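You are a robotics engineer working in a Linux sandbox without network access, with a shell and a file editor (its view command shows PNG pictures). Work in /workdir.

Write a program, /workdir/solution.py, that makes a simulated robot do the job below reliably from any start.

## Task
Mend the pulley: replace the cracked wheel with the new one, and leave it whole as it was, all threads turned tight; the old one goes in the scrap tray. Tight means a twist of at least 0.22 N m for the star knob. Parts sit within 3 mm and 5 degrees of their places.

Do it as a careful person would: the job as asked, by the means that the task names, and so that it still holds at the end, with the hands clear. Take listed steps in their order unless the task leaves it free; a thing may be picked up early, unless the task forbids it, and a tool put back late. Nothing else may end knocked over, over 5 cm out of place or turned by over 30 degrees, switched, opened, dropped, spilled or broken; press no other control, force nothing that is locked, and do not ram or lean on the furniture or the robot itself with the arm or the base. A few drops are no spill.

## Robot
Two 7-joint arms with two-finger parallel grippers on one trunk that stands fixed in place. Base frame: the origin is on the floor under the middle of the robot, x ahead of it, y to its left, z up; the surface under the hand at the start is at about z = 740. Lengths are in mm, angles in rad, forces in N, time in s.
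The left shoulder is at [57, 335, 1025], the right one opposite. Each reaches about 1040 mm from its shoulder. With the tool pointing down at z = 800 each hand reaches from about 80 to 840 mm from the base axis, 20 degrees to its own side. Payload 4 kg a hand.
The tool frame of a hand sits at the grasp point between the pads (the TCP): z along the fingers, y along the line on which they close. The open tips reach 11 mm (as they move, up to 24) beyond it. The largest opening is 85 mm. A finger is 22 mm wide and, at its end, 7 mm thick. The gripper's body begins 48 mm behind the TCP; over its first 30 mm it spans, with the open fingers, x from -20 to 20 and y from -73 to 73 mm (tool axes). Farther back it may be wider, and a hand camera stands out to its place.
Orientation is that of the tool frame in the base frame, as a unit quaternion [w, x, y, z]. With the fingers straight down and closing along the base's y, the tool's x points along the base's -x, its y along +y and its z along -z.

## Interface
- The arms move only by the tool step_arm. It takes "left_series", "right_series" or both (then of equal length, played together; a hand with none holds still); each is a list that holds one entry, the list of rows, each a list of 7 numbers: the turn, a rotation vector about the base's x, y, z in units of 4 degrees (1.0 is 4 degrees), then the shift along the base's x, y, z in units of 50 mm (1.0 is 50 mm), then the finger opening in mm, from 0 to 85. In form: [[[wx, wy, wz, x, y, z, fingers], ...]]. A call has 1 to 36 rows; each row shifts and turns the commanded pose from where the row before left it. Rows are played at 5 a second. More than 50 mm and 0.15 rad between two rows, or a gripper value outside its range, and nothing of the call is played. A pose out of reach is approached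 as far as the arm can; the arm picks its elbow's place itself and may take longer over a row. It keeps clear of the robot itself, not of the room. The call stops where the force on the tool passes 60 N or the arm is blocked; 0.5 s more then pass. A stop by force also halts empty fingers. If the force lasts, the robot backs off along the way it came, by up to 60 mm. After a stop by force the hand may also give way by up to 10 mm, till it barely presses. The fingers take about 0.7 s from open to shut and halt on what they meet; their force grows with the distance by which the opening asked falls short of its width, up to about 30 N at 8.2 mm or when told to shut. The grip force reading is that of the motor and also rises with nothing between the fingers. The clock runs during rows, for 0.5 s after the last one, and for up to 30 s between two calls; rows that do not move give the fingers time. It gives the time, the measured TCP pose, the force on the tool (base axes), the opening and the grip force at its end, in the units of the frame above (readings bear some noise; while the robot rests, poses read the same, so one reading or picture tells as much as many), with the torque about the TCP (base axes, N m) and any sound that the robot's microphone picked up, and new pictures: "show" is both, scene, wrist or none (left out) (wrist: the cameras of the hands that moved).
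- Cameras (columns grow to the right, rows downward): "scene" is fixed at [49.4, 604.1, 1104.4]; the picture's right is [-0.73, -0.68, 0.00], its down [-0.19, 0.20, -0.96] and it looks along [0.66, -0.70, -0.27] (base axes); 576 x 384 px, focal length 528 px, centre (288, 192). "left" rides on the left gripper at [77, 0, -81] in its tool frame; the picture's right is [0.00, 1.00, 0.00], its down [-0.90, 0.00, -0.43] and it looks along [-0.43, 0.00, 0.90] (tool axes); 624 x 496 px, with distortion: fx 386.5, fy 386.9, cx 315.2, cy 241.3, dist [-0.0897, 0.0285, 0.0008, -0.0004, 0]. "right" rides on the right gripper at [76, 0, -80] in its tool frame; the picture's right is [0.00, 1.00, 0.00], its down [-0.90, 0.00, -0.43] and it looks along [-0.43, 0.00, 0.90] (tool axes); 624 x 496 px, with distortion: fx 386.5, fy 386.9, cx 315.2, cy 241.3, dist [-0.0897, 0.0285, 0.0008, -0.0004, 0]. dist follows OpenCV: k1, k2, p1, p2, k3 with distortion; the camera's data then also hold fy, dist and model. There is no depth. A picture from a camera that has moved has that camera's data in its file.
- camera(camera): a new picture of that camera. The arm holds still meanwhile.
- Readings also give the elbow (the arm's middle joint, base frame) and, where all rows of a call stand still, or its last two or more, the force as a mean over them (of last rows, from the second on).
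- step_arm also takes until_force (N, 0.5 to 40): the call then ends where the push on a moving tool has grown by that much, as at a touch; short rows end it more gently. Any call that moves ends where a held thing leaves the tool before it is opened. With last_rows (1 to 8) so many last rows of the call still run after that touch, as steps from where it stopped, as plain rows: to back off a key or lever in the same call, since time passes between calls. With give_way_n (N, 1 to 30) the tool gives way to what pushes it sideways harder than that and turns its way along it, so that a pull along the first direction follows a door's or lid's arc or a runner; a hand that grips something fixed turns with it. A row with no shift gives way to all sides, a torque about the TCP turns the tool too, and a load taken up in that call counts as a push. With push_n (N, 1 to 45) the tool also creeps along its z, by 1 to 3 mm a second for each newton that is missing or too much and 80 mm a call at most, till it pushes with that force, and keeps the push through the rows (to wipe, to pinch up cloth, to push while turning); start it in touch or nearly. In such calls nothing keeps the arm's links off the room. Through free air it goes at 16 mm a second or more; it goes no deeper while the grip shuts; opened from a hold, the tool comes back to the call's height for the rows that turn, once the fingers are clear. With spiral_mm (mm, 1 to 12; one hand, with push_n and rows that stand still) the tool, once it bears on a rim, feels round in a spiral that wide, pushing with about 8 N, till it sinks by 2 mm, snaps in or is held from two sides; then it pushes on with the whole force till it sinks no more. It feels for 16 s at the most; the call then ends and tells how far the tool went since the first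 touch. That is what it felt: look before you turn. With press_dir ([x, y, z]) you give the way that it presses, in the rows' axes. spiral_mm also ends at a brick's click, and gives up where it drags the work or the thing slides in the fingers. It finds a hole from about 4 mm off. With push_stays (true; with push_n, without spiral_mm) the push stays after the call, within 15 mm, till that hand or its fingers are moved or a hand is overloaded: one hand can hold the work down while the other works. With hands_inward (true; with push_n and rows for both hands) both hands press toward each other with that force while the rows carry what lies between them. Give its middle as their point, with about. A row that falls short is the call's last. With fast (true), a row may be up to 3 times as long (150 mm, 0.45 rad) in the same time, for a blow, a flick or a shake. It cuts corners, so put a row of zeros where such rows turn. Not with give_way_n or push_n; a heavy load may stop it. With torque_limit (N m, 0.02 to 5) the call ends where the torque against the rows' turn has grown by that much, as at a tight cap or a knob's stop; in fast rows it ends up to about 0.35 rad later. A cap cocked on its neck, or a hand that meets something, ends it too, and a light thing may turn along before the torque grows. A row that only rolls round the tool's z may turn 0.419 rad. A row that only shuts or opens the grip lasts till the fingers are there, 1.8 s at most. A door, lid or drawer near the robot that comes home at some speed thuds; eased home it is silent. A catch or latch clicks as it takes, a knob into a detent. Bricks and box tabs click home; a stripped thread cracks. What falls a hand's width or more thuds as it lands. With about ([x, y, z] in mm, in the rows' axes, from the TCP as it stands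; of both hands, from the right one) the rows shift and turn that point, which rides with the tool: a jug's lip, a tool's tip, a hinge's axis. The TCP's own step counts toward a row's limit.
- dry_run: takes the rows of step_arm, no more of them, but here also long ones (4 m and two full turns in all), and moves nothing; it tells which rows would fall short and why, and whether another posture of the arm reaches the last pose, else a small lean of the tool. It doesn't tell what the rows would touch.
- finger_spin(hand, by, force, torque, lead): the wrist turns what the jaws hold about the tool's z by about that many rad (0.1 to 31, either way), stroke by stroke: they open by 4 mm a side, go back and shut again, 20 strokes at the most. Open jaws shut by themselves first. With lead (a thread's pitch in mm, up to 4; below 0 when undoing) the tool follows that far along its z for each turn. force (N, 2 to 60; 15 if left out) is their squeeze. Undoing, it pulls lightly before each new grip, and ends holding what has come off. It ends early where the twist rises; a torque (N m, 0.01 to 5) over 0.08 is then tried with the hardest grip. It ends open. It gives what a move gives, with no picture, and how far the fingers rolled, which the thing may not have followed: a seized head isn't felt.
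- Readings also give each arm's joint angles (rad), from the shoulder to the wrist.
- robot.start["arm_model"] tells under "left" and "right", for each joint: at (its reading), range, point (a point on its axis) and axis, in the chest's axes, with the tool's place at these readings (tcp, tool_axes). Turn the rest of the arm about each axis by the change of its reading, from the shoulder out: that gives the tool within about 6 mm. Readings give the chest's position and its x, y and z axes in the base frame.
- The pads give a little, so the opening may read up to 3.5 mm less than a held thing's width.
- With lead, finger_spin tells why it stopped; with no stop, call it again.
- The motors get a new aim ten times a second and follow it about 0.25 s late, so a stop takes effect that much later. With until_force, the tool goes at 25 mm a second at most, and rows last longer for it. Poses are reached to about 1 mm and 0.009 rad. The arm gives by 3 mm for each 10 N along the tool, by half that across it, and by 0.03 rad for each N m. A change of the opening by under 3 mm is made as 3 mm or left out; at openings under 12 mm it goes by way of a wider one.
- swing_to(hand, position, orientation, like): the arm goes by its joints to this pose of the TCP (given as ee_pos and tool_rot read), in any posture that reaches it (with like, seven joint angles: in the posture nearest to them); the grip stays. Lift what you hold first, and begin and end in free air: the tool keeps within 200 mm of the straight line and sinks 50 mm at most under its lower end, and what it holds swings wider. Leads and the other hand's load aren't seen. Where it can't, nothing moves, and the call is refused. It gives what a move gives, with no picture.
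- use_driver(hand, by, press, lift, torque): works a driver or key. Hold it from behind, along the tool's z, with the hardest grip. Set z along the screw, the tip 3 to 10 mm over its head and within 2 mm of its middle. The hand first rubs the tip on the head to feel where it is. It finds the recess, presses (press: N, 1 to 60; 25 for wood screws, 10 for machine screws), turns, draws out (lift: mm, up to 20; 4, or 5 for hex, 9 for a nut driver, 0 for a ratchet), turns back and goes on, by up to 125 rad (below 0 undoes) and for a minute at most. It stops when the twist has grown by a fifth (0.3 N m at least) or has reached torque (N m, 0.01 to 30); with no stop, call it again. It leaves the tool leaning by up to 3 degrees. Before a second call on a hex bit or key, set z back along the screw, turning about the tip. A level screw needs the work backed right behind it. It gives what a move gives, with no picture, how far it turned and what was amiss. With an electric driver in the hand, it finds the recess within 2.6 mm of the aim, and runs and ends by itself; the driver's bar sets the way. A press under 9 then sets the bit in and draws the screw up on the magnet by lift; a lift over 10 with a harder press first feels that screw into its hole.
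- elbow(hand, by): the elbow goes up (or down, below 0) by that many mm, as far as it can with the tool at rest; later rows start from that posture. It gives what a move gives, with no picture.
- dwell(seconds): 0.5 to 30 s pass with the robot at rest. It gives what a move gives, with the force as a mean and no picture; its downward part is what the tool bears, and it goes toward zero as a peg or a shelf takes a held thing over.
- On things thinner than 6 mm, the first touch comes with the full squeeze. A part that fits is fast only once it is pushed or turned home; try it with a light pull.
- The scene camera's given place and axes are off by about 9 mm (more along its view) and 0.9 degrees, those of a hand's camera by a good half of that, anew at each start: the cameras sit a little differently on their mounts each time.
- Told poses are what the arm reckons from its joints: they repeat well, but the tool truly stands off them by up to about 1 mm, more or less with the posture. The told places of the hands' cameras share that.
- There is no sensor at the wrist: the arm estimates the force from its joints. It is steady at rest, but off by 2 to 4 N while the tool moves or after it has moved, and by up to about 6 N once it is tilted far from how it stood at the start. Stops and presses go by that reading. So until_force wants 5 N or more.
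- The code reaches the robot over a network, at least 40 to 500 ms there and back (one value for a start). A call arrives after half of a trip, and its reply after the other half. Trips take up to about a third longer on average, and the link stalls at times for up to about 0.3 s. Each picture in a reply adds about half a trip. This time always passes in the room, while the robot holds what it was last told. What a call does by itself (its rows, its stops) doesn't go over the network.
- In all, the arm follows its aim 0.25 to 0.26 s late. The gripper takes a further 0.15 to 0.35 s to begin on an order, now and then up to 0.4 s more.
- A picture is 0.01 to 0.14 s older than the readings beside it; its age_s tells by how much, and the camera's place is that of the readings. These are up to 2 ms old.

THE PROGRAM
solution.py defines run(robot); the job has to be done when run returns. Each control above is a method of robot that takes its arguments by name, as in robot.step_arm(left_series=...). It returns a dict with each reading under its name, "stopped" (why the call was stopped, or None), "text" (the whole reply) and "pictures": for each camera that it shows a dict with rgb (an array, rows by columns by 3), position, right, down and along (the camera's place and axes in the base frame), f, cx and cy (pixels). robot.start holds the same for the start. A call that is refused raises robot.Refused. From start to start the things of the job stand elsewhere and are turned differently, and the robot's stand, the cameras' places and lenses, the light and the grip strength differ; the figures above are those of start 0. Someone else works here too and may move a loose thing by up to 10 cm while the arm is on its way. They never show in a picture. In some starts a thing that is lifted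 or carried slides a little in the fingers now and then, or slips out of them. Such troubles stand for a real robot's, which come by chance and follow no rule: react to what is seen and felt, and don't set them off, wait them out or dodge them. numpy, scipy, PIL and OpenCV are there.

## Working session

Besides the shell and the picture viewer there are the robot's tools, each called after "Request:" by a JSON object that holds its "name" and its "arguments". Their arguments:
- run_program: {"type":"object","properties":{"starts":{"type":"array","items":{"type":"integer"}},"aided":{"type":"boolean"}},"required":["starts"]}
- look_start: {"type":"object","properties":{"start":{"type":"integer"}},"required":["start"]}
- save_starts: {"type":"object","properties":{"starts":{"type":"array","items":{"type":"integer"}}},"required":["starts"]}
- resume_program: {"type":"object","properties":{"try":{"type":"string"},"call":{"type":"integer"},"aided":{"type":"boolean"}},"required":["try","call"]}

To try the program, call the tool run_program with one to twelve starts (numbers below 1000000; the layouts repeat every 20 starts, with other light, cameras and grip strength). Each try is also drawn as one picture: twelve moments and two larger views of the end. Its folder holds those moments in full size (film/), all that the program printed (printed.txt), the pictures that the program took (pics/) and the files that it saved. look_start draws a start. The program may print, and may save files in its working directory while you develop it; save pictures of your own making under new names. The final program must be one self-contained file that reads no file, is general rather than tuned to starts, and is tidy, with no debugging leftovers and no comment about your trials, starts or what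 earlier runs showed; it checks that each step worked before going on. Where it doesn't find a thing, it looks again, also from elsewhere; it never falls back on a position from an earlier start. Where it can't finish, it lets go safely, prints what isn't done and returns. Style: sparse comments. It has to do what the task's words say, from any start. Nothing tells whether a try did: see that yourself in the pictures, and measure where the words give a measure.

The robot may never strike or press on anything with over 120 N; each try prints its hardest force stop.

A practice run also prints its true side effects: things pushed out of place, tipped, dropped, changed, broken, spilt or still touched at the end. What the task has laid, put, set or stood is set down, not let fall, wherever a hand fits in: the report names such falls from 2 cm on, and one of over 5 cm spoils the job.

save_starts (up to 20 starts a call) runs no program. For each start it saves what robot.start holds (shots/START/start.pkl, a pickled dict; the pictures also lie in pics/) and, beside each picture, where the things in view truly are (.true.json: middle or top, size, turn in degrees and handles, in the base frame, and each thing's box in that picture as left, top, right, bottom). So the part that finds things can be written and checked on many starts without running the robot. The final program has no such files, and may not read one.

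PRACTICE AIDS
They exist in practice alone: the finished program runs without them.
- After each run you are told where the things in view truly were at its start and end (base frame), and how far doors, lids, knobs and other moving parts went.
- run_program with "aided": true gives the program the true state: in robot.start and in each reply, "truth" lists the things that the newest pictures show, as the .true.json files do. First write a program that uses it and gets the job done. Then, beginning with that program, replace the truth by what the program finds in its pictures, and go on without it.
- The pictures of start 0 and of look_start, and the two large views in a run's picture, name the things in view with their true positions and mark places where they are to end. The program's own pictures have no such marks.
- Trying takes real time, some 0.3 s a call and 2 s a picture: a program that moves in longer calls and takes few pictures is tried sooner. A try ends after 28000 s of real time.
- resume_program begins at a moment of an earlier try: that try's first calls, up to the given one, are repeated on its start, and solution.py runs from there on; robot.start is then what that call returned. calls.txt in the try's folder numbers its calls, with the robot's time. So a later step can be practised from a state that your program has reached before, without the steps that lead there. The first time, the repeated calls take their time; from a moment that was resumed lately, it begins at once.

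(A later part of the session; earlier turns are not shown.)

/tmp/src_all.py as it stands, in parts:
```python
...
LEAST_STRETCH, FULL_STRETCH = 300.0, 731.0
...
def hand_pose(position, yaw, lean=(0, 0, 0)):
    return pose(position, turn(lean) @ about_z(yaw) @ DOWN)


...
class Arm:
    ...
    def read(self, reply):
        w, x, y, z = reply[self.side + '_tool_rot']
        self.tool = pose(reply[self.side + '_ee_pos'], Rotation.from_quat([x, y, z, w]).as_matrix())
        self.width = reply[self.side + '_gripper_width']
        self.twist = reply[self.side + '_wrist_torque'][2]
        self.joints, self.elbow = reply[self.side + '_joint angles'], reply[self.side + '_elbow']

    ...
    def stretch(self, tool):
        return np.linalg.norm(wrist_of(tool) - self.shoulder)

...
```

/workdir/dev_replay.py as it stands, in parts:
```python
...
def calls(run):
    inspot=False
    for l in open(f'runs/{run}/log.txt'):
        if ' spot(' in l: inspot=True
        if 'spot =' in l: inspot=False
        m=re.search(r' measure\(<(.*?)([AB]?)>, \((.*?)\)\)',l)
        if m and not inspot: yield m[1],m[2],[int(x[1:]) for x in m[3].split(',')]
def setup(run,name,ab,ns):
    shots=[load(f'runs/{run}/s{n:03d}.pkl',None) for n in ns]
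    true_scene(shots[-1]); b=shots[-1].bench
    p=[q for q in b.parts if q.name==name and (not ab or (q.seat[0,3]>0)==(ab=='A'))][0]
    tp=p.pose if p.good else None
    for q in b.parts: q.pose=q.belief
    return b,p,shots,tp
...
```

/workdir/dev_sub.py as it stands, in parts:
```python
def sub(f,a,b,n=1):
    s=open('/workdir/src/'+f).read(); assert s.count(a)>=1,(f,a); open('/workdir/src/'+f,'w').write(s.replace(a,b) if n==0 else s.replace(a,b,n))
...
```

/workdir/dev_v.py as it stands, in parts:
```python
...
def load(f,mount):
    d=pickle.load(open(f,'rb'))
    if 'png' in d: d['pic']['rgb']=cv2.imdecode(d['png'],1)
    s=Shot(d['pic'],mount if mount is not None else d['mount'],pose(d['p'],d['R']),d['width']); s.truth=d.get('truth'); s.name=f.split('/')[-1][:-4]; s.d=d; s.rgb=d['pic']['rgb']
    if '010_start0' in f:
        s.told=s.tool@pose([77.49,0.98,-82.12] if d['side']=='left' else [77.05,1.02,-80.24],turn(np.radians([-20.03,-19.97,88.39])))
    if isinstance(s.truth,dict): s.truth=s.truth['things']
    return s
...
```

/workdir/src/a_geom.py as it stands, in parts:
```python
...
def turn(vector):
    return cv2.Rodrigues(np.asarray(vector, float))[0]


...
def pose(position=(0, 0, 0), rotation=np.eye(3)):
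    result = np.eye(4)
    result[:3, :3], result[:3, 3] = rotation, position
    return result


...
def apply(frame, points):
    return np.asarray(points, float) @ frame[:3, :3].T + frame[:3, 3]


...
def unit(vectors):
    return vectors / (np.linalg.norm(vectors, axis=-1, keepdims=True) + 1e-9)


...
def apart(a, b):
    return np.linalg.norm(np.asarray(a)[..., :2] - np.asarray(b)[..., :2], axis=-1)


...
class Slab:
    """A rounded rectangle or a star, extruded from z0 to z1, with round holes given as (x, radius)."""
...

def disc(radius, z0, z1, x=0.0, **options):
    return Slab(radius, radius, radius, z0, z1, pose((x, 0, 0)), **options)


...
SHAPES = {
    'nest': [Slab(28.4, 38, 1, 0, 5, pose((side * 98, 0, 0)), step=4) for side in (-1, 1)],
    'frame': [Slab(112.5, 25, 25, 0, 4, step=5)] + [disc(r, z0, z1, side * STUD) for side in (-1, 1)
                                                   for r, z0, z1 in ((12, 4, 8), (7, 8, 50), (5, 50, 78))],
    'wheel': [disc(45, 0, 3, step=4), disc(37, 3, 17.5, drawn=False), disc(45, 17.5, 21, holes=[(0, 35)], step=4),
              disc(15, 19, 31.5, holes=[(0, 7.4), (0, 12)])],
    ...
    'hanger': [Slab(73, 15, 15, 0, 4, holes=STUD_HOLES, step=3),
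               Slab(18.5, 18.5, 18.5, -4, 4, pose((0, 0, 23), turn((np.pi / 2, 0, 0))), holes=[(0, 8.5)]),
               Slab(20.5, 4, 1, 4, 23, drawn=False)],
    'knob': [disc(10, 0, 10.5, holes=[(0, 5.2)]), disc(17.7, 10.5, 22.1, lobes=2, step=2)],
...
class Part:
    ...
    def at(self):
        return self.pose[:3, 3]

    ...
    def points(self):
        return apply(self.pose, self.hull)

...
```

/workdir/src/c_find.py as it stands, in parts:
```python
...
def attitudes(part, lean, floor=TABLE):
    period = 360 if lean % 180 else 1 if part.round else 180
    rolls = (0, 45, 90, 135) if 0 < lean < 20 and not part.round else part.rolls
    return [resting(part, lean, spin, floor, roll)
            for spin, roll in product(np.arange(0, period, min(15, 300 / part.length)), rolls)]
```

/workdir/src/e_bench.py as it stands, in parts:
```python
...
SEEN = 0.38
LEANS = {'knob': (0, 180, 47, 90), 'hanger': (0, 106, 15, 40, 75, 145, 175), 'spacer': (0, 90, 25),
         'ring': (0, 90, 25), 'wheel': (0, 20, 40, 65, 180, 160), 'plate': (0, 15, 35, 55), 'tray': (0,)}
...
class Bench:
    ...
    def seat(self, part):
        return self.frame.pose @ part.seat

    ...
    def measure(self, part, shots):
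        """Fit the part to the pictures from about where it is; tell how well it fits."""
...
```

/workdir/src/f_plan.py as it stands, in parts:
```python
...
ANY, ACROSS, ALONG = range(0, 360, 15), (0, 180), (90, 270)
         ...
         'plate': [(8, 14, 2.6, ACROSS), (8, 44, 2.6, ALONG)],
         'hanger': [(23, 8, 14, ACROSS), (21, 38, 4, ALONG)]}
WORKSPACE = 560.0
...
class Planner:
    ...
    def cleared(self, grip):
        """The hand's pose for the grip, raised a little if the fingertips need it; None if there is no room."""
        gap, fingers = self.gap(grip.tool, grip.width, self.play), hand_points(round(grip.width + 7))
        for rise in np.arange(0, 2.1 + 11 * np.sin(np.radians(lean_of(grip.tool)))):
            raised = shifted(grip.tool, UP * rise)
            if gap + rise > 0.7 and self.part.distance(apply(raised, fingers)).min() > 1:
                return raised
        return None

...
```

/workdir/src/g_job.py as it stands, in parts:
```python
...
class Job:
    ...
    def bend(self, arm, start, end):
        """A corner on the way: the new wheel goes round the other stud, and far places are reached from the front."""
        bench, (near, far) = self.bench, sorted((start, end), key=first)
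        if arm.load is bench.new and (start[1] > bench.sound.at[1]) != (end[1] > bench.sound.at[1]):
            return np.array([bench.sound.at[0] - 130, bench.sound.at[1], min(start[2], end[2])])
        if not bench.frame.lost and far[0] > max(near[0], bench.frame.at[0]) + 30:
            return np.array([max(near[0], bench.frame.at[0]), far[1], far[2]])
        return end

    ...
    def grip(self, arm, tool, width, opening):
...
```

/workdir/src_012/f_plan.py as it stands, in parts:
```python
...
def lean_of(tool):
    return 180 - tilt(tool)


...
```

View /workdir/view/a.png

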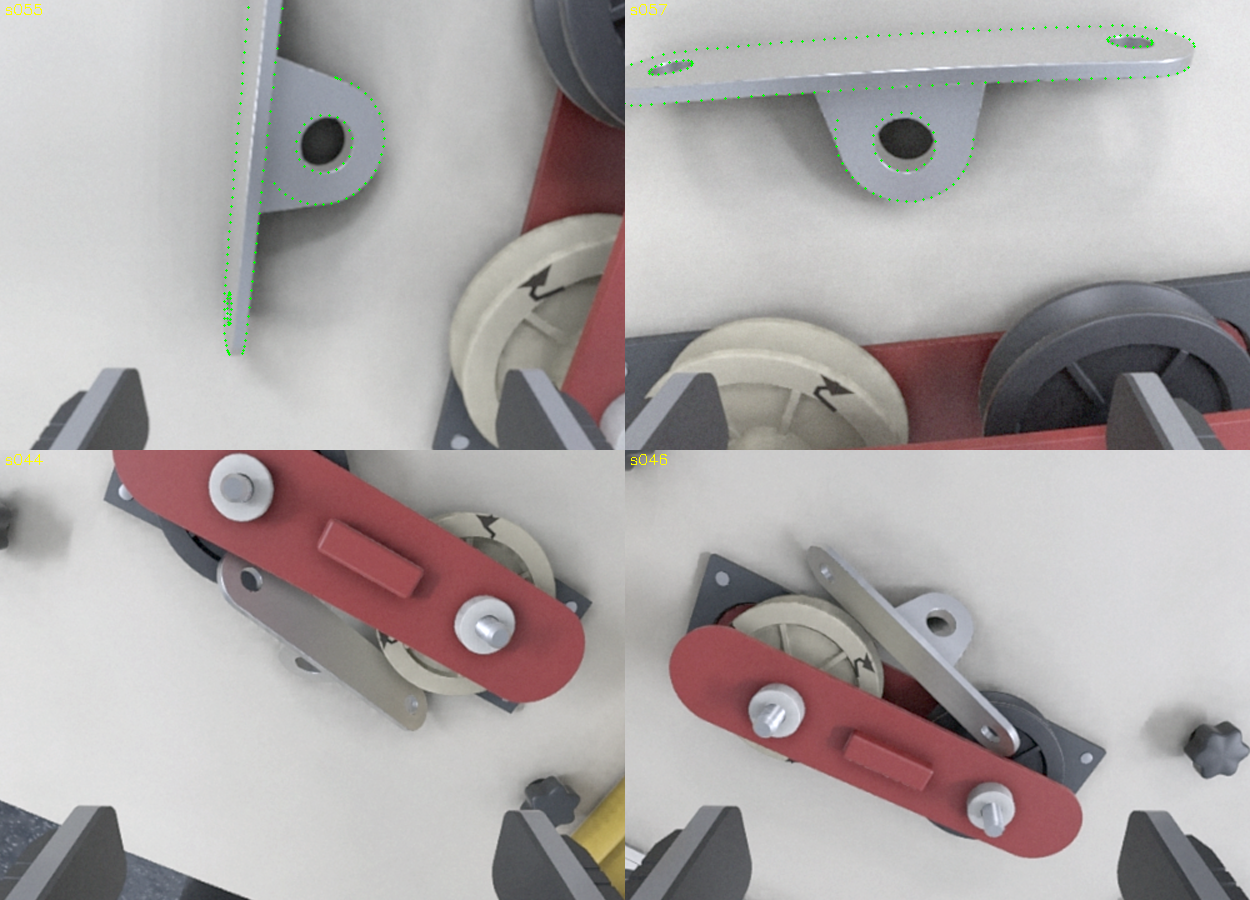

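```bash
cd /workdir && cp -r src src_019 && cat > /tmp/e5.py <<'EOF'
exec(open('/workdir/dev_sub.py').read())
sub('a_geom.py', '''def disc(radius''', '''class Lug(Slab):
    """A slab that is round above its middle and flares below it."""

    def flat_distance(self, xy):
        (a, b), y = self.half, xy[..., 1]
        side = np.hypot(xy[..., 0], np.maximum(y, 0)) - self.corner + (a - self.corner) * np.minimum(y, 0) / b
        return np.maximum(side, -b - y)


def disc(radius''')
sub('a_geom.py', '''               Slab(18.5, 18.5, 18.5, -4, 4, pose((0, 0, 23), turn((np.pi / 2, 0, 0))), holes=[(0, 8.5)]),
               Slab(20.5, 4, 1, 4, 23, drawn=False)],''', '''               Lug(22, 19, 18.3, -4, 4, pose((0, 0, 23), turn((np.pi / 2, 0, 0))), holes=[(0, 8)])],''')
sub('f_plan.py', "(21, 38, 4, ALONG)", "(20, 40, 4, ALONG)")
sub('f_plan.py', """        for rise in np.arange(0, 2.1 + 11 * np.sin(np.radians(lean_of(grip.tool)))):
""", """        too_low = self.part.points[:, 2].min() + 1 - apply(grip.tool, fingers)[:, 2].min()
        for rise in np.arange(0, 2.1 + np.clip(too_low, 0, 11 * np.sin(np.radians(lean_of(grip.tool))))):
""")
sub('c_find.py', """    rolls = (0, 45, 90, 135) if 0 < lean < 20 and not part.round else part.rolls
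""", """    rolls = part.rolls if part.round else (0, 45, 90, 135) if 0 < lean < 20 else (0, -15, 15) if lean > 110 else (0,)
""")
sub('e_bench.py', "(0, 106, 15, 40, 75, 145, 175)", "(0, 106, 15, 130, 150, 40, 75)")
sub('g_job.py', '''        """A corner on the way: the new wheel goes round the other stud, and far places are reached from the front."""
        bench, (near, far) = self.bench, sorted((start, end), key=first)
''', '''        """A corner on the way.

        Knobs, which roll far, pass over the pulley's ends and not toward the table's edge; the new wheel goes round
        the other stud; far places are reached from the front.
        """
        bench, (near, far), low = self.bench, sorted((start, end), key=first), min(start[2], end[2])
        if arm.load in bench.knobs and apart([start, end], bench.seat(arm.load)[:, 3]).min() < 15 < apart(start, end) / 3:
            point = apply(bench.frame.pose, (2.6 * arm.load.seat[0, 3], 0, 120))
            excess = max(arm.stretch(hand_pose(point, 0)) + 5 - FULL_STRETCH, 0)
            return np.r_[(point - excess * unit(point - arm.shoulder))[:2], low]
''')
sub('g_job.py', "bench.sound.at[1], min(start[2], end[2])])", "bench.sound.at[1], low])")
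sub('g_job.py', "apart([start, end], bench.seat(arm.load)[:, 3]).min() < 15 < apart(start, end) / 3:", "(apart([start, end], bench.seat(arm.load)[:, 3]) < 30).sum() == 1:")
EOF
python3 /tmp/e5.py; python3 dev_drops.py 'spacer|ring' 014 019 | awk '{print $3,$(NF-1),$NF}' | xargs | cut -c1-1200; cat > /tmp/v.py <<'EOF'
exec(open('dev_replay.py').read().split("if __name__")[0])
cases=[('019_start62',[55,56]),('019_start62',[57,58]),('019_start62',[51,52,53,54])]+[(r,ns) for r in('016_start40','016_start41') for n,ab,ns in calls(r) if n=='hanger']
S=[setup(r,'hanger','',ns) for r,ns in cases]; S[2][1].pose=S[1][1].pose; P0=[s[1].pose for s in S]
for a,r,z,h in((22,18.3,23,8),(22,18,23,8),(21,18,23,8),(22,18,24,8),(22,18.5,24,8),(22,18.5,23.5,8.3),(22.5,18.7,23,8)):
    SHAPES['hanger'][1]=Lug(a,z-4,r,-4,4,pose((0,0,z),turn((np.pi/2,0,0))),holes=[(0,h)]); out=[]
    for (b,p,shots,tp),p0 in zip(S,P0):
        p.pose=p0; p.lost=False; f=b.measure(p,shots); out.append('%.2f'%f+('' if tp is None else '/%+.1f'%(p.at[2]-tp[2,3])))
    print(a,r,z,h,*out)
EOF
python3 /tmp/v.py
```

```text
thrust True (([-9,-155,744.]),0) spacer True (([-109,127,744.]),0) spacer True (([-90,112,744.]),0) spacer True (([-116,-117,751.]),90) thrust True (([-6,-100,774.]),0) spacer True (([-190,155,744.]),0) thrust True (([-2,-93,774.]),0) spacer True (([-146,150,744.]),0) spacer True (([-142,-144,744.]),0) thrust True (([5,-150,752.]),90) spacer True (([0,-58,798.]),0) thrust True (([-1,-149,744.]),180) spacer True (([1,-57,798.]),0) spacer True (([-104,-19,744.]),0) spacer False (([-84,106,751.]),90) thrust True None thrust True None spacer True (([0,-58,832.]),0) thrust True (([0,58,784.]),0) thrust True (([0,58,784.]),0) spacer True (([-49,-96,751.]),90) spacer True (([-106,-142,744.]),0) spacer True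 (([-91,110,744.]),0) thrust True (([-1,-58,784.]),0) thrust True (([-16,-109,758.]),90) thrust True (([-4,-174,744.]),0) 30,
22 18.3 23 8 0.46 0.47 0.49 0.67/-0.3 0.58/-1.8 0.54/-1.3 0.75/-0.1 0.69/+0.7 0.54/-1.6 0.49/-1.0 0.72/+0.5
22 18 23 8 0.44 0.47 0.47 0.68/-0.3 0.57/-1.6 0.54/-1.4 0.74/-0.1 0.70/+0.7 0.54/-1.6 0.49/-0.9 0.72/+0.5
21 18 23 8 0.42 0.46 0.45 0.67/-0.3 0.56/-1.6 0.54/-1.5 0.75/-0.1 0.70/+0.7 0.54/-1.6 0.49/-0.9 0.72/+0.6
22 18 24 8 0.48 0.47 0.49 0.67/-0.5 0.58/-1.7 0.54/-1.3 0.75/-0.1 0.69/+0.7 0.54/-1.6 0.49/-0.9 0.71/+0.5
22 18.5 24 8 0.46 0.45 0.48 0.65/-0.4 0.57/-1.8 0.53/-1.4 0.73/-0.1 0.67/+0.6 0.54/-1.6 0.49/-0.9 0.70/+0.4
22 18.5 23.5 8.3 0.45 0.45 0.48 0.67/-0.3 0.57/-1.8 0.53/-1.4 0.74/-0.1 0.69/+0.7 0.54/-1.6 0.49/-0.9 0.71/+0.5
22.5 18.7 23 8 0.46 0.45 0.50 0.67/-0.3 0.58/-1.8 0.53/-1.3 0.74/-0.1 0.68/+0.7 0.55/-1.5 0.49/-0.9 0.70/+0.5xargs: unmatched single quote; by default quotes are special to xargs unless you use the -0 option
```

```bash
cd /workdir && ls && cat build.sh && wc -l src/*.py && cat src/a_geom.py src/b_see.py
```

```text
__pycache__
build.sh
dev_cal.py
dev_cam.py
dev_crop.py
dev_dims.py
dev_dims2.py
dev_drop.py
dev_drops.py
dev_elbow.py
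dev_l.py
dev_log.py
dev_m.py
dev_mock.py
dev_mont.py
dev_moves.py
dev_replay.py
dev_spot.py
dev_stat.py
dev_sub.py
dev_sup.py
dev_truth.py
dev_v.py
exp.py
lib0.py
pics
runs
shots
solution.py
src
src_012
src_014
src_019
start0
t1.py
t2.py
view
#!/bin/bash
cd /workdir; cat src/[a-h]*.py "$@" > solution.py; python3 -m py_compile solution.py && wc -l solution.py
  270 src/a_geom.py
  181 src/b_see.py
   80 src/c_find.py
  202 src/d_arm.py
  272 src/e_bench.py
  145 src/f_plan.py
  473 src/g_job.py
 1623 total
"""Mend the pulley: strip it down to the cracked wheel, swap that for the new one, and build it up again."""
from collections import namedtuple
from functools import cached_property, lru_cache, partial
from itertools import chain, islice, product
from operator import itemgetter

import cv2
import numpy as np
from scipy import ndimage
from scipy.optimize import least_squares
from scipy.spatial.transform import Rotation

TABLE = 740.0
UP = np.array([0.0, 0.0, 1.0])
first = itemgetter(0)


class Trouble(Exception):
    """An attempt failed; another may work."""


class Defeat(Exception):
    """The job cannot go on."""


# ---------------------------------------------------------------- poses

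def turn(vector):
    return cv2.Rodrigues(np.asarray(vector, float))[0]


def turn_vector(matrix):
    return Rotation.from_matrix(matrix).as_rotvec()


def about_z(degrees):
    return turn(UP * np.radians(degrees))


def pose(position=(0, 0, 0), rotation=np.eye(3)):
    result = np.eye(4)
    result[:3, :3], result[:3, 3] = rotation, position
    return result


def inverse(frame):
    return pose(-frame[:3, :3].T @ frame[:3, 3], frame[:3, :3].T)


def apply(frame, points):
    return np.asarray(points, float) @ frame[:3, :3].T + frame[:3, 3]


def nudge(six):
    return pose(six[:3], turn(np.radians(six[3:6])))


def heading(vector):
    return np.degrees(np.arctan2(vector[1], vector[0]))


def tilt(frame):
    return np.degrees(np.arccos(np.clip(frame[2, 2], -1, 1)))


def unit(vectors):
    return vectors / (np.linalg.norm(vectors, axis=-1, keepdims=True) + 1e-9)


def circle(count):
    angles = np.arange(count) * 2 * np.pi / count
    return np.c_[np.cos(angles), np.sin(angles), np.zeros(count)]


def apart(a, b):
    return np.linalg.norm(np.asarray(a)[..., :2] - np.asarray(b)[..., :2], axis=-1)


def shifted(frame, shift):
    return pose(frame[:3, 3] + shift, frame[:3, :3])


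def mismatch(a, b):
    """How far two poses differ, a degree counting as two millimetres."""
    error = inverse(a) @ b
    return max(np.linalg.norm(error[:3, 3]), 2 * np.degrees(np.linalg.norm(turn_vector(error[:3, :3]))))


# ---------------------------------------------------------------- shapes

class Slab:
    """A rounded rectangle or a star, extruded from z0 to z1, with round holes given as (x, radius)."""

    def __init__(self, a, b, corner, z0, z1, frame=np.eye(4), holes=(), lobes=0, step=2.5, drawn=True, solid=True):
        self.half, self.corner, self.z0, self.z1 = np.array([a, b], float), corner, z0, z1
        self.frame, self.back = frame, inverse(frame)
        self.holes, self.lobes, self.step, self.drawn, self.solid = holes, lobes, step, drawn, solid
        self.rim, self.normals = self._outline()

    def flat_distance(self, xy):
        q = np.abs(xy) - (self.half - self.corner)
        outside = np.hypot(np.maximum(q[..., 0], 0), np.maximum(q[..., 1], 0))
        distance = outside + np.minimum(np.maximum(q[..., 0], q[..., 1]), 0) - self.corner
        if self.lobes:
            distance = distance + self.lobes * (1 - np.cos(6 * np.arctan2(xy[..., 1], xy[..., 0])))
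        return distance

    def _outline(self):
        angles = np.linspace(0, 2 * np.pi, 2001)
        rays = np.c_[np.cos(angles), np.sin(angles)] * self.half
        scale = np.ones(len(rays))
        for k in range(1, 18):
            scale -= np.sign(self.flat_distance(rays * scale[:, None])) / 2 ** k
        dense = rays * scale[:, None]
        run = np.r_[0, np.cumsum(np.linalg.norm(np.diff(dense, axis=0), axis=1))]
        picks = np.searchsorted(run, np.linspace(0, run[-1], max(12, int(run[-1] / self.step)), endpoint=False))
        along = unit(dense[picks + 1] - dense[picks])
        return dense[picks], np.c_[along[:, 1], -along[:, 0]]

    def distance(self, points):
        local = apply(self.back, points)
        flat = self.flat_distance(local[..., :2])
        if not self.solid:
            flat = np.abs(flat + 2) - 2
        high = np.maximum(self.z0 - local[..., 2], local[..., 2] - self.z1)
        return np.hypot(np.maximum(flat, 0), np.maximum(high, 0)) + np.minimum(np.maximum(flat, high), 0)

    def hides(self, points, eye):
        start = apply(self.back, points)
        ray = apply(self.back, eye) - start + 1e-9
        low = (np.r_[-self.half, self.z0 + 0.3] - start) / ray
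        high = (np.r_[self.half, self.z1 - 0.3] - start) / ray
        near, far = np.maximum(np.minimum(low, high).max(1), 0), np.minimum(np.maximum(low, high).min(1), 1)
        hit = far > near
        if hit.any():
            inside = start[hit, :2] + ray[hit, :2] * np.linspace(near[hit], far[hit], 7)[..., None]
            hit[hit] = (self.flat_distance(inside) < -0.4).any(0)
        return hit

    def edges(self, eye):
        """Points and tangents of the outline as seen from the eye."""
        eye = apply(self.back, eye)
        facing = ((eye[:2] - self.rim) * self.normals).sum(1) > 0
        tangents = np.c_[-self.normals[:, 1], self.normals[:, 0], np.zeros(len(facing))]
        points, ways = [], []
        for z, cap_seen in ((self.z0, eye[2] < self.z0), (self.z1, eye[2] > self.z1)):
            keep = facing != cap_seen
            points.append(np.c_[self.rim[keep], np.full(keep.sum(), z)])
            ways.append(tangents[keep])
            for x, radius in self.holes if cap_seen else ():
                spokes = circle(16 + int(radius / 2))
                points.append(radius * spokes + (x, 0, z))
                ways.append(np.cross(UP, spokes))
        heights = np.arange(self.z0 + self.step, self.z1 - 1, self.step)
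        for xy in self.rim[facing != np.roll(facing, 1)]:
            points.append(np.c_[np.tile(xy, (len(heights), 1)), heights])
            ways.append(np.tile(UP, (len(heights), 1)))
        return apply(self.frame, np.vstack(points)), np.vstack(ways) @ self.frame[:3, :3].T

    def hull(self, layers=2):
        rims = [np.c_[self.rim, np.full(len(self.rim), z)] for z in np.linspace(self.z0, self.z1, layers)]
        return apply(self.frame, np.vstack(rims))

    def core(self):
        """Points just inside the rim, which show the slab's colour from any side."""
        inner = (self.rim * (1 - np.minimum(4 / self.half, 0.3)))[::3]
        return apply(self.frame, np.c_[inner, np.full(len(inner), (self.z0 + self.z1) / 2)])


class Lug(Slab):
    """A slab that is round above its middle and flares below it."""

    def flat_distance(self, xy):
        (a, b), y = self.half, xy[..., 1]
        side = np.hypot(xy[..., 0], np.maximum(y, 0)) - self.corner + (a - self.corner) * np.minimum(y, 0) / b
        return np.maximum(side, -b - y)


def disc(radius, z0, z1, x=0.0, **options):
    return Slab(radius, radius, radius, z0, z1, pose((x, 0, 0)), **options)


STUD = 58.0
STUD_HOLES = [(-STUD, 5.4), (STUD, 5.4)]
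SHAPES = {
    'nest': [Slab(28.4, 38, 1, 0, 5, pose((side * 98, 0, 0)), step=4) for side in (-1, 1)],
    'frame': [Slab(112.5, 25, 25, 0, 4, step=5)] + [disc(r, z0, z1, side * STUD) for side in (-1, 1)
                                                   for r, z0, z1 in ((12, 4, 8), (7, 8, 50), (5, 50, 78))],
    'wheel': [disc(45, 0, 3, step=4), disc(37, 3, 17.5, drawn=False), disc(45, 17.5, 21, holes=[(0, 35)], step=4),
              disc(15, 19, 31.5, holes=[(0, 7.4), (0, 12)])],
    'ring': [disc(12.7, 0, 9, holes=[(0, 7.3)], step=2)],
    'plate': [Slab(112.5, 25, 25, 0, 4, holes=STUD_HOLES, step=4), Slab(22, 7, 1, 4, 12, step=4)],
    'spacer': [disc(11.9, 0, 9, holes=[(0, 5.25)], step=2)],
    'hanger': [Slab(73, 15, 15, 0, 4, holes=STUD_HOLES, step=3),
               Lug(22, 19, 18.3, -4, 4, pose((0, 0, 23), turn((np.pi / 2, 0, 0))), holes=[(0, 8)])],
    'knob': [disc(10, 0, 10.5, holes=[(0, 5.2)]), disc(17.7, 10.5, 22.1, lobes=2, step=2)],
    'tray': [Slab(115, 65, 10, 0, 4, step=8, drawn=False), Slab(117.5, 67.5, 12, 0, 34.5, step=6, solid=False),
             Slab(115, 65, 10, 34, 34.5, step=8, solid=False)],
}


class Part:
    """A thing of the job, with its pose as last seen: origin in the middle of its foot, z up its axis."""

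    def __init__(self, name, kind, tint, seat=(0, 0)):
        self.name, self.kind, self.tint = name, kind, tint
        self.seat = pose((seat[0], 0, seat[1]))
        self.pose, self.berth, self.mounted, self.lost = None, None, False, True
        self.decoys, self.failed_grips = [], []
        self.slabs = SHAPES[kind]
        self.hull = np.vstack([slab.hull() for slab in self.slabs])
        self.core = np.vstack([slab.core() for slab in self.slabs])
        self.length, self.width, self.height = self.hull.max(0)
        self.size = np.linalg.norm(self.hull - UP * self.height / 2, axis=1).max()
        self.round = self.length < 1.5 * self.width
        self.rolls = (0, -20, 20) if kind == 'knob' else (0,)

    @property
    def at(self):
        return self.pose[:3, 3]

    @property
    def middle(self):
        return apply(self.pose, UP * self.height / 2)

    @property
    def points(self):
        return apply(self.pose, self.hull)

    def edges(self, eye):
        pieces = [slab.edges(apply(inverse(self.pose), eye)) for slab in self.slabs if slab.drawn]
        points, tangents = np.vstack([p for p, _ in pieces]), np.vstack([t for _, t in pieces])
        keep = ~self.hides(apply(self.pose, points), eye)
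        return points[keep], tangents[keep]

    def hides(self, points, eye):
        rays, way = unit(points - eye), self.middle - eye
        if not (way @ way - (rays @ way) ** 2 < self.size ** 2).any():
            return np.zeros(len(points), bool)
        back = inverse(self.pose)
        points, eye = apply(back, points), apply(back, eye)
        return np.any([slab.hides(points, eye) for slab in self.slabs if slab.solid], axis=0)

    def distance(self, points):
        local = apply(inverse(self.pose), points)
        return np.min([slab.distance(local) for slab in self.slabs], axis=0)


def tip_reach(opening):
    """How far the fingertips stand beyond the TCP."""
    return np.interp(opening, [0, 10, 24, 32, 40, 50, 60, 85], [23.4, 23.8, 23.4, 22.8, 22, 20.5, 18.3, 10.8])


def finger_boxes(opening):
    """Lower and upper corners, in the tool frame, of boxes that cover the fingers."""
    tip, inner = tip_reach(opening), opening / 2
    one = [((-11, inner, tip - 38), (11, inner + 7.5, tip)),
           ((-11, inner + 5, tip - 40), (11, inner + 14, tip - 12)),
           ((-19, inner, -60), (19, inner + 24, tip - 38)),
           ((-19, inner, -80), (19, max(inner + 32, 62), tip - 52))]
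    boxes = [(np.array(low, float), np.array(high, float)) for low, high in one]
    return boxes + [(np.array([a[0], -b[1], a[2]]), np.array([b[0], -a[1], b[2]])) for a, b in boxes]


def box_points(low, high, step):
    axes = [np.linspace(a, b, int((b - a) / step) + 2) for a, b in zip(low, high)]
    points = np.stack(np.meshgrid(*axes), -1).reshape(-1, 3)
    return points[((points == low) | (points == high)).any(1)]


# ---------------------------------------------------------------- measuring in pictures

class Shot:
    """A picture from a hand's camera. mount holds the measured error of that camera's told pose."""

    def __init__(self, picture, mount, tool, opening):
        self.told = pose(picture['position'], np.column_stack([picture[k] for k in ('right', 'down', 'along')]))
        self.mount, self.tool, self.opening = mount, tool, opening
        self.focal = np.array([picture['f'], picture.get('fy', picture['f'])])
        self.centre = np.array([picture['cx'], picture['cy']])
        self.lens = np.asarray(picture.get('dist', np.zeros(5)), float)
        smooth = cv2.GaussianBlur(np.asarray(picture['rgb'], np.float32), (0, 0), 0.8)
        self.colour = smooth / table_colour(smooth)

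    @property
    def camera(self):
        return self.told @ nudge(self.mount)

    def project(self, points):
        local = apply(inverse(self.camera), points)
        depth = np.maximum(local[..., 2], 1.0)
        x, y = np.clip(local[..., 0] / depth, -1.3, 1.3), np.clip(local[..., 1] / depth, -1.3, 1.3)
        k1, k2, p1, p2, k3 = self.lens
        r2 = np.minimum(x * x + y * y, 1.7)
        gain = 1 + r2 * (k1 + r2 * (k2 + r2 * k3))
        bent = np.stack([x * gain + 2 * p1 * x * y + p2 * (r2 + 2 * x * x),
                         y * gain + 2 * p2 * x * y + p1 * (r2 + 2 * y * y)], -1)
        return bent * self.focal + self.centre

    def shows(self, points, blockers=()):
        """Which points lie in the picture, behind neither a finger nor one of the given parts."""
        pixels, eye = self.project(points), self.camera[:3, 3]
        seen = ((pixels > 4) & (pixels < np.array(self.colour.shape[1::-1]) - 5)).all(-1)
        start = apply(inverse(self.tool), points)
        ray = apply(inverse(self.tool), eye) - start + 1e-9
        for low, high in finger_boxes(self.opening):
            a, b = (low - 1 - start) / ray, (high + 1 - start) / ray
            seen &= np.maximum(np.minimum(a, b).max(-1), 0) > np.minimum(np.maximum(a, b).min(-1), 1)
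        for part in blockers:
            if seen.any():
                seen[seen] = ~part.hides(points[seen], eye)
        return seen

    def past(self, bodies, margin):
        """1 at the pixels that look past the bodies, each given by points on it."""
        mask = np.zeros(self.colour.shape[:2], np.float32)
        mask[1:-1, 1:-1] = 1
        for points in bodies:
            cv2.fillConvexPoly(mask, cv2.convexHull(self.project(points).astype(np.int32)), 0)
        return cv2.erode(mask, np.ones((2 * margin + 1,) * 2))

    @cached_property
    def window(self):
        fingers = [box_points(low - 1.5, high + 1.5, 12) for low, high in finger_boxes(self.opening)]
        return self.past([apply(self.tool, points) for points in fingers], 3)


def sample(image, pixels):
    grid = pixels[None] if pixels.ndim == 2 else pixels
    values = cv2.remap(image, np.ascontiguousarray(grid, np.float32), None, cv2.INTER_LINEAR,
                       borderMode=cv2.BORDER_REPLICATE)
    return values[0] if pixels.ndim == 2 else values


def table_colour(image):
    """The commonest bright, nearly grey colour."""
    pixels = image[::4, ::4].reshape(-1, 3) + 1
    greyness = pixels.min(1) / pixels.max(1)
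    pixels = pixels[greyness >= min(0.6, np.median(greyness))]
    light = pixels.sum(1)
    return np.median(pixels[light > 0.7 * np.percentile(light, 90)], axis=0)


def likeness(colours, tint):
    """From 0 to 1: how well colours, taken relative to the table's, fit a tint."""
    red, green, blue = np.moveaxis(colours + 0.03, -1, 0)
    if tint == 'red':
        return np.interp(red / green, [1.15, 1.45], [0, 1]) * np.interp(blue / green, [0.6, 0.8], [0, 1])
    if tint == 'yellow':
        return np.interp(blue / green, [0.68, 0.88], [1, 0]) * np.interp(red / green, [1.4, 1.7], [1, 0])
    grey = np.interp(red / green, [1.15, 1.4], [1, 0]) * np.interp(blue / green, [0.6, 0.8], [0, 1])
    return grey * (np.interp(green, [0.5, 0.7], [1, 0]) if tint == 'dark' else np.interp(green, [0.35, 0.55], [0, 1]))


def visible_edges(part, shot, scene):
    points, tangents = part.edges(shot.camera[:3, 3])
    keep = shot.shows(apply(part.pose, points), [other for other in scene if other is not part])
    return points[keep], tangents[keep]


def nearest_edges(shot, frame, points, tangents, reach):
    """For each model point: the likeliest edge in the picture, its normal, its weight and how far off it lies."""
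    pixels = shot.project(apply(frame, points))
    along = unit(shot.project(apply(frame, points + 0.2 * tangents)) - pixels)
    across = np.c_[along[:, 1], -along[:, 0]]
    offsets = np.arange(-reach - 1.5, reach + 1.6, 0.5)
    line = pixels[:, None] + offsets[None, :, None] * across[:, None]
    lines = [sample(shot.colour, line + k * along[:, None]) for k in (-1.3, 0, 1.3)]
    colour = np.mean(lines, axis=0)
    slope = np.linalg.norm(colour[:, 4:] - colour[:, :-4], axis=-1)
    askew = np.linalg.norm(ndimage.uniform_filter1d(lines[2] - lines[0], 5, axis=1), axis=-1)[:, 3:-3]
    before, middle, after, offsets = slope[:, :-2], slope[:, 1:-1], slope[:, 2:], offsets[3:-3]
    contrast = middle / (colour[:, 3:-3].mean(-1) + 0.15)
    strength = ((middle >= before) & (middle > after)) * contrast ** 2 / (contrast ** 2 + 0.09 ** 2)
    strength /= 1 + (2 * askew / (middle + 1e-6)) ** 4
    best = np.argmax(strength * contrast ** 0.3 * np.exp(-(offsets / reach) ** 2), axis=1)
    pick = np.arange(len(best)), best
    curve = np.minimum(before[pick] - 2 * middle[pick] + after[pick], -1e-6)
    miss = offsets[best] + 0.5 * np.clip(0.5 * (before[pick] - after[pick]) / curve, -0.5, 0.5)
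    return pixels + miss[:, None] * across, across, strength[pick], miss


def adjust(parts, shots, scene, arrange, spread, reaches):
    """Fit the parts' edges to the pictures. arrange(numbers) moves the parts; spread says how freely."""
    free = np.diag(np.asarray(spread, float))[np.flatnonzero(spread)]
    numbers = np.zeros(len(free))
    for reach in reaches:
        arrange(numbers @ free)
        matches = []
        for shot in shots:
            for part in parts:
                points, tangents = visible_edges(part, shot, scene)
                if len(points):
                    matches.append((shot, part, points) + nearest_edges(shot, part.pose, points, tangents, reach))
        if not matches:
            break

        def misses(trial):
            arrange(trial @ free)
            return np.concatenate([((shot.project(apply(part.pose, points)) - found) * across).sum(1)
                                   for shot, part, points, found, across, _, _ in matches])

        trust = np.concatenate([match[5] for match in matches])
        error = misses(numbers)
        slope = np.column_stack([(misses(numbers + 0.002 * axis) - error) / 0.002 for axis in np.eye(len(free))])
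        step = np.zeros(len(free))
        for scale in np.geomspace(reach / 2, max(0.5, reach / 8), 6):
            weight = trust / (1 + ((error + slope @ step) / scale) ** 2)
            step = -np.linalg.solve(slope.T @ (slope * weight[:, None]) + np.eye(len(free)),
                                    slope.T @ (weight * error) + numbers)
        numbers = numbers + step
    arrange(numbers @ free)


def refine(parts, shots, scene, spread, reaches=(8, 5, 3), axes=np.eye(3)):
    """Move the parts, as one body, to where the pictures show them."""
    pivot = pose(parts[0].middle, axes)
    rest = [inverse(pivot) @ part.pose for part in parts]

    def arrange(numbers):
        for part, place in zip(parts, rest):
            part.pose = pivot @ nudge(numbers) @ place

    adjust(parts, shots, scene, arrange, spread, reaches)


def support(part, shots, scene, taken=None):
    """From 0 to 1: how well the pictures bear out the part's outline and colour. Edges marked taken don't count."""
    outline, colour = [], []
    for shot in shots:
        points, tangents = visible_edges(part, shot, scene)
        if len(points):
            found, _, weight, miss = nearest_edges(shot, part.pose, points, tangents, 3)
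            outline.extend(weight * np.exp(-(miss / 1.3) ** 2) * (1 - sample(taken[shot], found) if taken else 1))
        core = apply(part.pose, part.core)
        core = core[shot.shows(core, [other for other in scene if other is not part])]
        if len(core):
            colour.extend(likeness(sample(shot.colour, shot.project(core)), part.tint))
    return np.sum(outline) / max(len(outline), 50 if taken else 25) * min(1, np.mean(colour or [0]) / 0.7)


def outlines(shot, scene):
    """A picture that is 1 along the edges of the known parts."""
    image = np.zeros(shot.colour.shape[:2], np.float32)
    for part in scene:
        points, tangents = visible_edges(part, shot, scene)
        dashes = shot.project(apply(part.pose, np.stack([points - 2 * tangents, points + 2 * tangents], 1)))
        cv2.polylines(image, list(np.round(dashes).astype(np.int32)), False, 1, 2)
    return image
```

```bash
cd /workdir && cat src/c_find.py src/d_arm.py
```

```text
# ---------------------------------------------------------------- searching in pictures

class Survey:
    """Edges and colour of the pictures, laid on level planes over a patch of the table."""
    LAYER = 3.0

    def __init__(self, shots, tint, centre, radius, cell):
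        self.shots, self.tint, self.cell = shots, tint, cell
        line = np.arange(-radius, radius + cell, cell)
        self.grid = np.stack(np.meshgrid(line + centre[0], line + centre[1], [0.0], indexing='ij'), -1)[:, :, 0]
        self.layers = {}

    def layer(self, z):
        """Edge strength with doubled direction, as complex numbers, and likeness to the tint."""
        level = round(z / self.LAYER)
        if level not in self.layers:
            edge, like, count = 0, 0, 0
            for shot in self.shots:
                pixels = shot.project(self.grid + UP * level * self.LAYER)
                seen, colour = sample(shot.window, pixels), sample(shot.colour, pixels)
                dx, dy = np.gradient(np.log(colour + 0.15), axis=(0, 1))
                tensor = ((dx + 1j * dy) ** 2).sum(-1)
                edge += seen * tensor / (np.abs(tensor) + 0.06 ** 2)
                like += seen * likeness(colour, self.tint).astype(np.float32)
                count += seen
            count = np.maximum(count, 1)
            self.layers[level] = ndimage.gaussian_filter(edge / count, 0.7), like / count
        return self.layers[level]

    def gather(self, channel, points, weights):
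        size = len(self.grid)
        total = np.zeros((size, size), np.float32)
        for (x, y, z), weight in zip(points, weights):
            i, j = round(x / self.cell), round(y / self.cell)
            source = self.layer(z)[channel][max(i, 0):size + min(i, 0), max(j, 0):size + min(j, 0)]
            total[max(-i, 0):size + min(-i, 0), max(-j, 0):size + min(-j, 0)] += (source * weight).real
        return total / len(points)

    def candidates(self, part, attitudes, count, others=(), where=1):
        """The likeliest poses of the part, not inside others. attitudes are poses over the origin; where is a mask."""
        model, found = Part(part.name, part.kind, part.tint), []
        for model.pose in attitudes:
            points, tangents = model.edges(UP * 1e5)
            thin = slice(None, None, 1 + len(points) // 90)
            way = tangents[thin] @ model.pose[:3, :3].T
            score = self.gather(0, apply(model.pose, points[thin]), np.complex64(-(way[:, 0] - 1j * way[:, 1]) ** 2))
            core = apply(model.pose, model.core[::1 + len(model.core) // 24])
            score *= self.gather(1, core, [1] * len(core)) * where
            peaks = np.argwhere((score == cv2.dilate(score, np.ones((11, 11)))) & (score > 0.08))
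            for i, j in peaks[np.argsort(-score[tuple(peaks.T)])[:8]]:
                found.append((score[i, j], shifted(model.pose, self.grid[i, j])))
        chosen = []
        for _, frame in sorted(found, key=lambda pair: -pair[0]):
            core = apply(frame, part.core)
            if any(np.abs(frame - other)[:3, 2:].max(0) @ (15, 1) < 6 for other in chosen):
                continue
            if not any((other.distance(core) < 0).mean() > 0.2 for other in others):
                chosen.append(frame)
            if len(chosen) == count:
                break
        return chosen


def resting(part, lean, spin, floor=TABLE, roll=0):
    """The pose, over the origin, of the part rolled about its axis, leaning about x and turned about the vertical."""
    rotation = about_z(spin) @ turn((np.radians(lean), 0, 0)) @ about_z(roll)
    return pose(UP * (floor - (part.hull @ rotation[2]).min()), rotation)


def as_it_lies(part):
    return pose(UP * (TABLE + part.at[2] - part.points[:, 2].min()), part.pose[:3, :3])


def attitudes(part, lean, floor=TABLE):
    period = 360 if lean % 180 else 1 if part.round else 180
    rolls = part.rolls if part.round else (0, 45, 90, 135) if 0 < lean < 20 else (0, -15, 15) if lean > 110 else (0,)
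    return [resting(part, lean, spin, floor, roll)
            for spin, roll in product(np.arange(0, period, min(15, 300 / part.length)), rolls)]


# ---------------------------------------------------------------- arms

DOWN = np.diag([-1.0, 1.0, -1.0])
HAND_LENGTH = 309.5
LEAST_STRETCH, FULL_STRETCH = 300.0, 731.0
WRIST_TURN = 155.0
PLAY = 14.0
EASY_POSTURE = [0, 0.2, 0, 1.7, 0, 1.3, 0]


def hand_pose(position, yaw, lean=(0, 0, 0)):
    return pose(position, turn(lean) @ about_z(yaw) @ DOWN)


def lean_of(tool):
    return 180 - tilt(tool)


def wrist_of(tool):
    return apply(tool, (0, 0, -HAND_LENGTH))


def yaw_and_lean(tool):
    lean = unit(np.cross(-UP, tool[:3, 2])) * np.arccos(np.clip(-tool[2, 2], -1, 1))
    return heading(turn(-lean) @ -tool[:3, 0]), lean


@lru_cache(maxsize=None)
def hand_points(opening):
    """Points, in the tool frame, on the fingers, the gripper's body and the camera."""
    fingers = [box_points(low, high, 5 if high[2] > 0 else 9) for low, high in finger_boxes(opening)]
    body = box_points((-42, -42, -200), (42, 42, -78), 20)
    camera = box_points((40, -26, -125), (102, 26, -62), 12)
    return np.vstack(fingers + [body, camera])


def still(opening):
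    return [0, 0, 0, 0, 0, 0, opening]


class Arm:
    def __init__(self, robot, side):
        self.robot, self.side = robot, side
        self.sign = 1 if side == 'left' else -1
        self.shoulder = np.add(robot.start['chest position'], (60, 330 * self.sign, 0))
        self.home = self.shoulder + (350, 20 * self.sign, 20)
        self.mount = np.zeros(6)
        self.load = self.held = self.held_width = None
        self.read(robot.start)
        self.aim, self.opening = self.tool, min(self.width, 85)
        self.first_shot = Shot(robot.start['pictures'][side], self.mount, self.tool, self.width)

    def read(self, reply):
        w, x, y, z = reply[self.side + '_tool_rot']
        self.tool = pose(reply[self.side + '_ee_pos'], Rotation.from_quat([x, y, z, w]).as_matrix())
        self.width = reply[self.side + '_gripper_width']
        self.twist = reply[self.side + '_wrist_torque'][2]
        self.joints, self.elbow = reply[self.side + '_joint angles'], reply[self.side + '_elbow']

    def ask(self, control, **arguments):
        try:
            reply = getattr(self.robot, control)(**arguments)
        except self.robot.Refused as refusal:
            raise Trouble(f'a move was refused: {refusal}')
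        self.read(reply)
        return reply

    def easy_yaw(self, position):
        """The hand's yaw there with the last joint in the middle of its range."""
        return heading(position[:3] - self.shoulder) + 180

    def wound(self, tool):
        """How far the wrist is turned from the middle of its range."""
        return (yaw_and_lean(tool)[0] - self.easy_yaw(tool[:, 3]) + 180) % 360 - 180

    def stretch(self, tool):
        return np.linalg.norm(wrist_of(tool) - self.shoulder)

    def hemmed_in(self, tool):
        """Whether the other hand, waiting at its home, is in the way."""
        return apart(apply(tool, [(0, 0, -150), (0, 0, -HAND_LENGTH)]), self.home * (1, -1, 1)).min() < 190

    def stance(self, position, wound):
        """A pose at that place, leaning outward no more than it takes to reach it."""
        position = np.asarray(position, float)
        axis = unit(np.cross(position - self.shoulder, UP))
        for angle in np.radians(np.arange(0, 50, 0.5)):
            tool = hand_pose(position, self.easy_yaw(position) + wound, axis * angle)
            if self.stretch(tool) < FULL_STRETCH - 7:
                return tool
        return self.stance(position - 30 * unit(position - self.shoulder) * (1, 1, 0), wound)

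    def path(self, goal, via, step):
        """Poses from here to the goal that keep the wrist inside its range."""
        (yaw, lean), start, end = yaw_and_lean(self.aim), self.aim[:3, 3], goal[:3, 3]
        felt = self.easy_yaw(start) - self.sign * np.degrees(self.joints[6])
        yaw += 360 * round((felt - yaw) / 360)
        swing, tip = self.easy_yaw(end) + self.wound(goal) - yaw, yaw_and_lean(goal)[1] - lean
        corners = np.array([start, via, end])
        run = np.r_[0, np.cumsum(np.linalg.norm(np.diff(corners, axis=0), axis=1) + 1e-6)]
        count = 1 + int(max(run[-1] / step, (np.radians(abs(swing)) + np.linalg.norm(tip)) / 0.135))
        return [hand_pose([np.interp(t * run[-1], run, line) for line in corners.T], yaw + t * swing, lean + t * tip)
                for t in np.linspace(0, 1, count + 1)]

    def rows_through(self, poses, step):
        rows = []
        for a, b in zip([self.aim] + poses, poses):
            spin, shift = turn_vector(b[:3, :3] @ a[:3, :3].T), b[:3, 3] - a[:3, 3]
            count = 1 + int(max(np.linalg.norm(shift) / step, np.linalg.norm(spin) / 0.145))
            rows += [[*np.degrees(spin) / 4 / count, *shift / 50 / count, self.opening]] * count
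        return rows

    def play(self, rows, **options):
        """Play the rows; tell why they were stopped, if they were."""
        stopped = None
        while rows and not stopped:
            batch, rows = np.array(rows[:36], float), rows[36:]
            reply = self.ask('step_arm', **{self.side + '_series': [batch.tolist()]}, **options)
            stopped, self.opening = reply['stopped'], batch[-1, 6]
            for row in batch:
                self.aim = pose(self.aim[:3, 3] + 50 * row[3:6], turn(np.radians(4 * row[:3])) @ self.aim[:3, :3])
            if stopped and 'line' in stopped:
                way = unit(batch[:, 3:6].sum(0))
                self.aim = shifted(self.aim, way * (way @ (self.tool - self.aim)[:3, 3]))
            if stopped and 'line' not in stopped or self.off(self.aim) > 4:
                self.aim = self.tool
            self.check_load(stopped or '')
        return stopped

    def check_load(self, stopped=''):
        part = self.load
        if part:
            part.pose = self.tool @ self.held
            if self.width < 0.6 * self.held_width or 'left the tool' in stopped:
                self.load, part.lost = None, True
                raise Trouble(f'the {part.name} slipped out of the fingers')

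    def off(self, goal):
        return mismatch(goal, self.tool)

    def glide(self, poses, step):
        stopped = self.play(self.rows_through(poses, step))
        if stopped:
            raise Trouble(f'the {self.side} arm was stopped: {stopped}')

    def follow(self, poses, step=30):
        """Move through free air."""
        for leg in (poses, poses[-1:], poses[-1:]):
            self.glide(leg, step)
            error = inverse(self.aim) @ self.tool
            self.aim = self.aim @ pose(0.35 * error[:3, 3], turn(0.35 * turn_vector(error[:3, :3])))
            if self.off(poses[-1]) < 2.2:
                return
        raise Trouble(f'the {self.side} arm did not get there')

    def feel(self, goal, step=4, force=7):
        """Move straight and gently; tell how far short of the goal a touch stopped the hand."""
        short = np.inf
        for _ in range(4):
            if not self.play(self.rows_through([goal], step), until_force=force):
                return 0
            before, short = short, np.linalg.norm((goal - self.tool)[:3, 3])
            if before - short < 1.2:
                break
        return short

    def tuck(self):
        """Raise the elbow if it has swung out to the side, where it could meet the room."""
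        arm = self.sign * (self.elbow - self.shoulder)
        if arm[1] > 55 and arm @ unit(np.cross(UP, wrist_of(self.tool) - self.shoulder)) > 50:
            self.ask('elbow', hand=self.side, by=300)
            self.check_load()

    def untangle(self):
        """Go home by the joints if the shoulder or the forearm is turned over."""
        if np.abs(self.joints[:5:2]).max() > 1.7:
            self.play(self.rows_through([shifted(self.tool, UP * max(TABLE + 250 - self.tool[2, 3], 0))], 20))
            x, y, z, w = Rotation.from_matrix(self.stance(self.home, 0)[:3, :3]).as_quat().tolist()
            self.ask('swing_to', hand=self.side, position=list(self.home), orientation=[w, x, y, z], like=EASY_POSTURE)
            self.aim = self.tool

    def fingers(self, opening):
        self.play([still(opening)])

    def let_go(self):
        self.load = None
        self.fingers(min(self.width + PLAY, 85))

    def roll_rows(self, degrees, opening, rise=0.0):
        count = 1 + int(abs(degrees) / 23.5)
        return [[*-self.aim[:3, 2] * degrees / 4 / count, 0, 0, rise / 50 / count, opening]] * count

    def rest(self):
        self.ask('dwell', seconds=0.5)
        self.check_load()

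    def look(self):
        self.rest()
        picture = self.robot.camera(camera=self.side)['pictures'][self.side]
        return Shot(picture, self.mount, self.tool, self.width)
```

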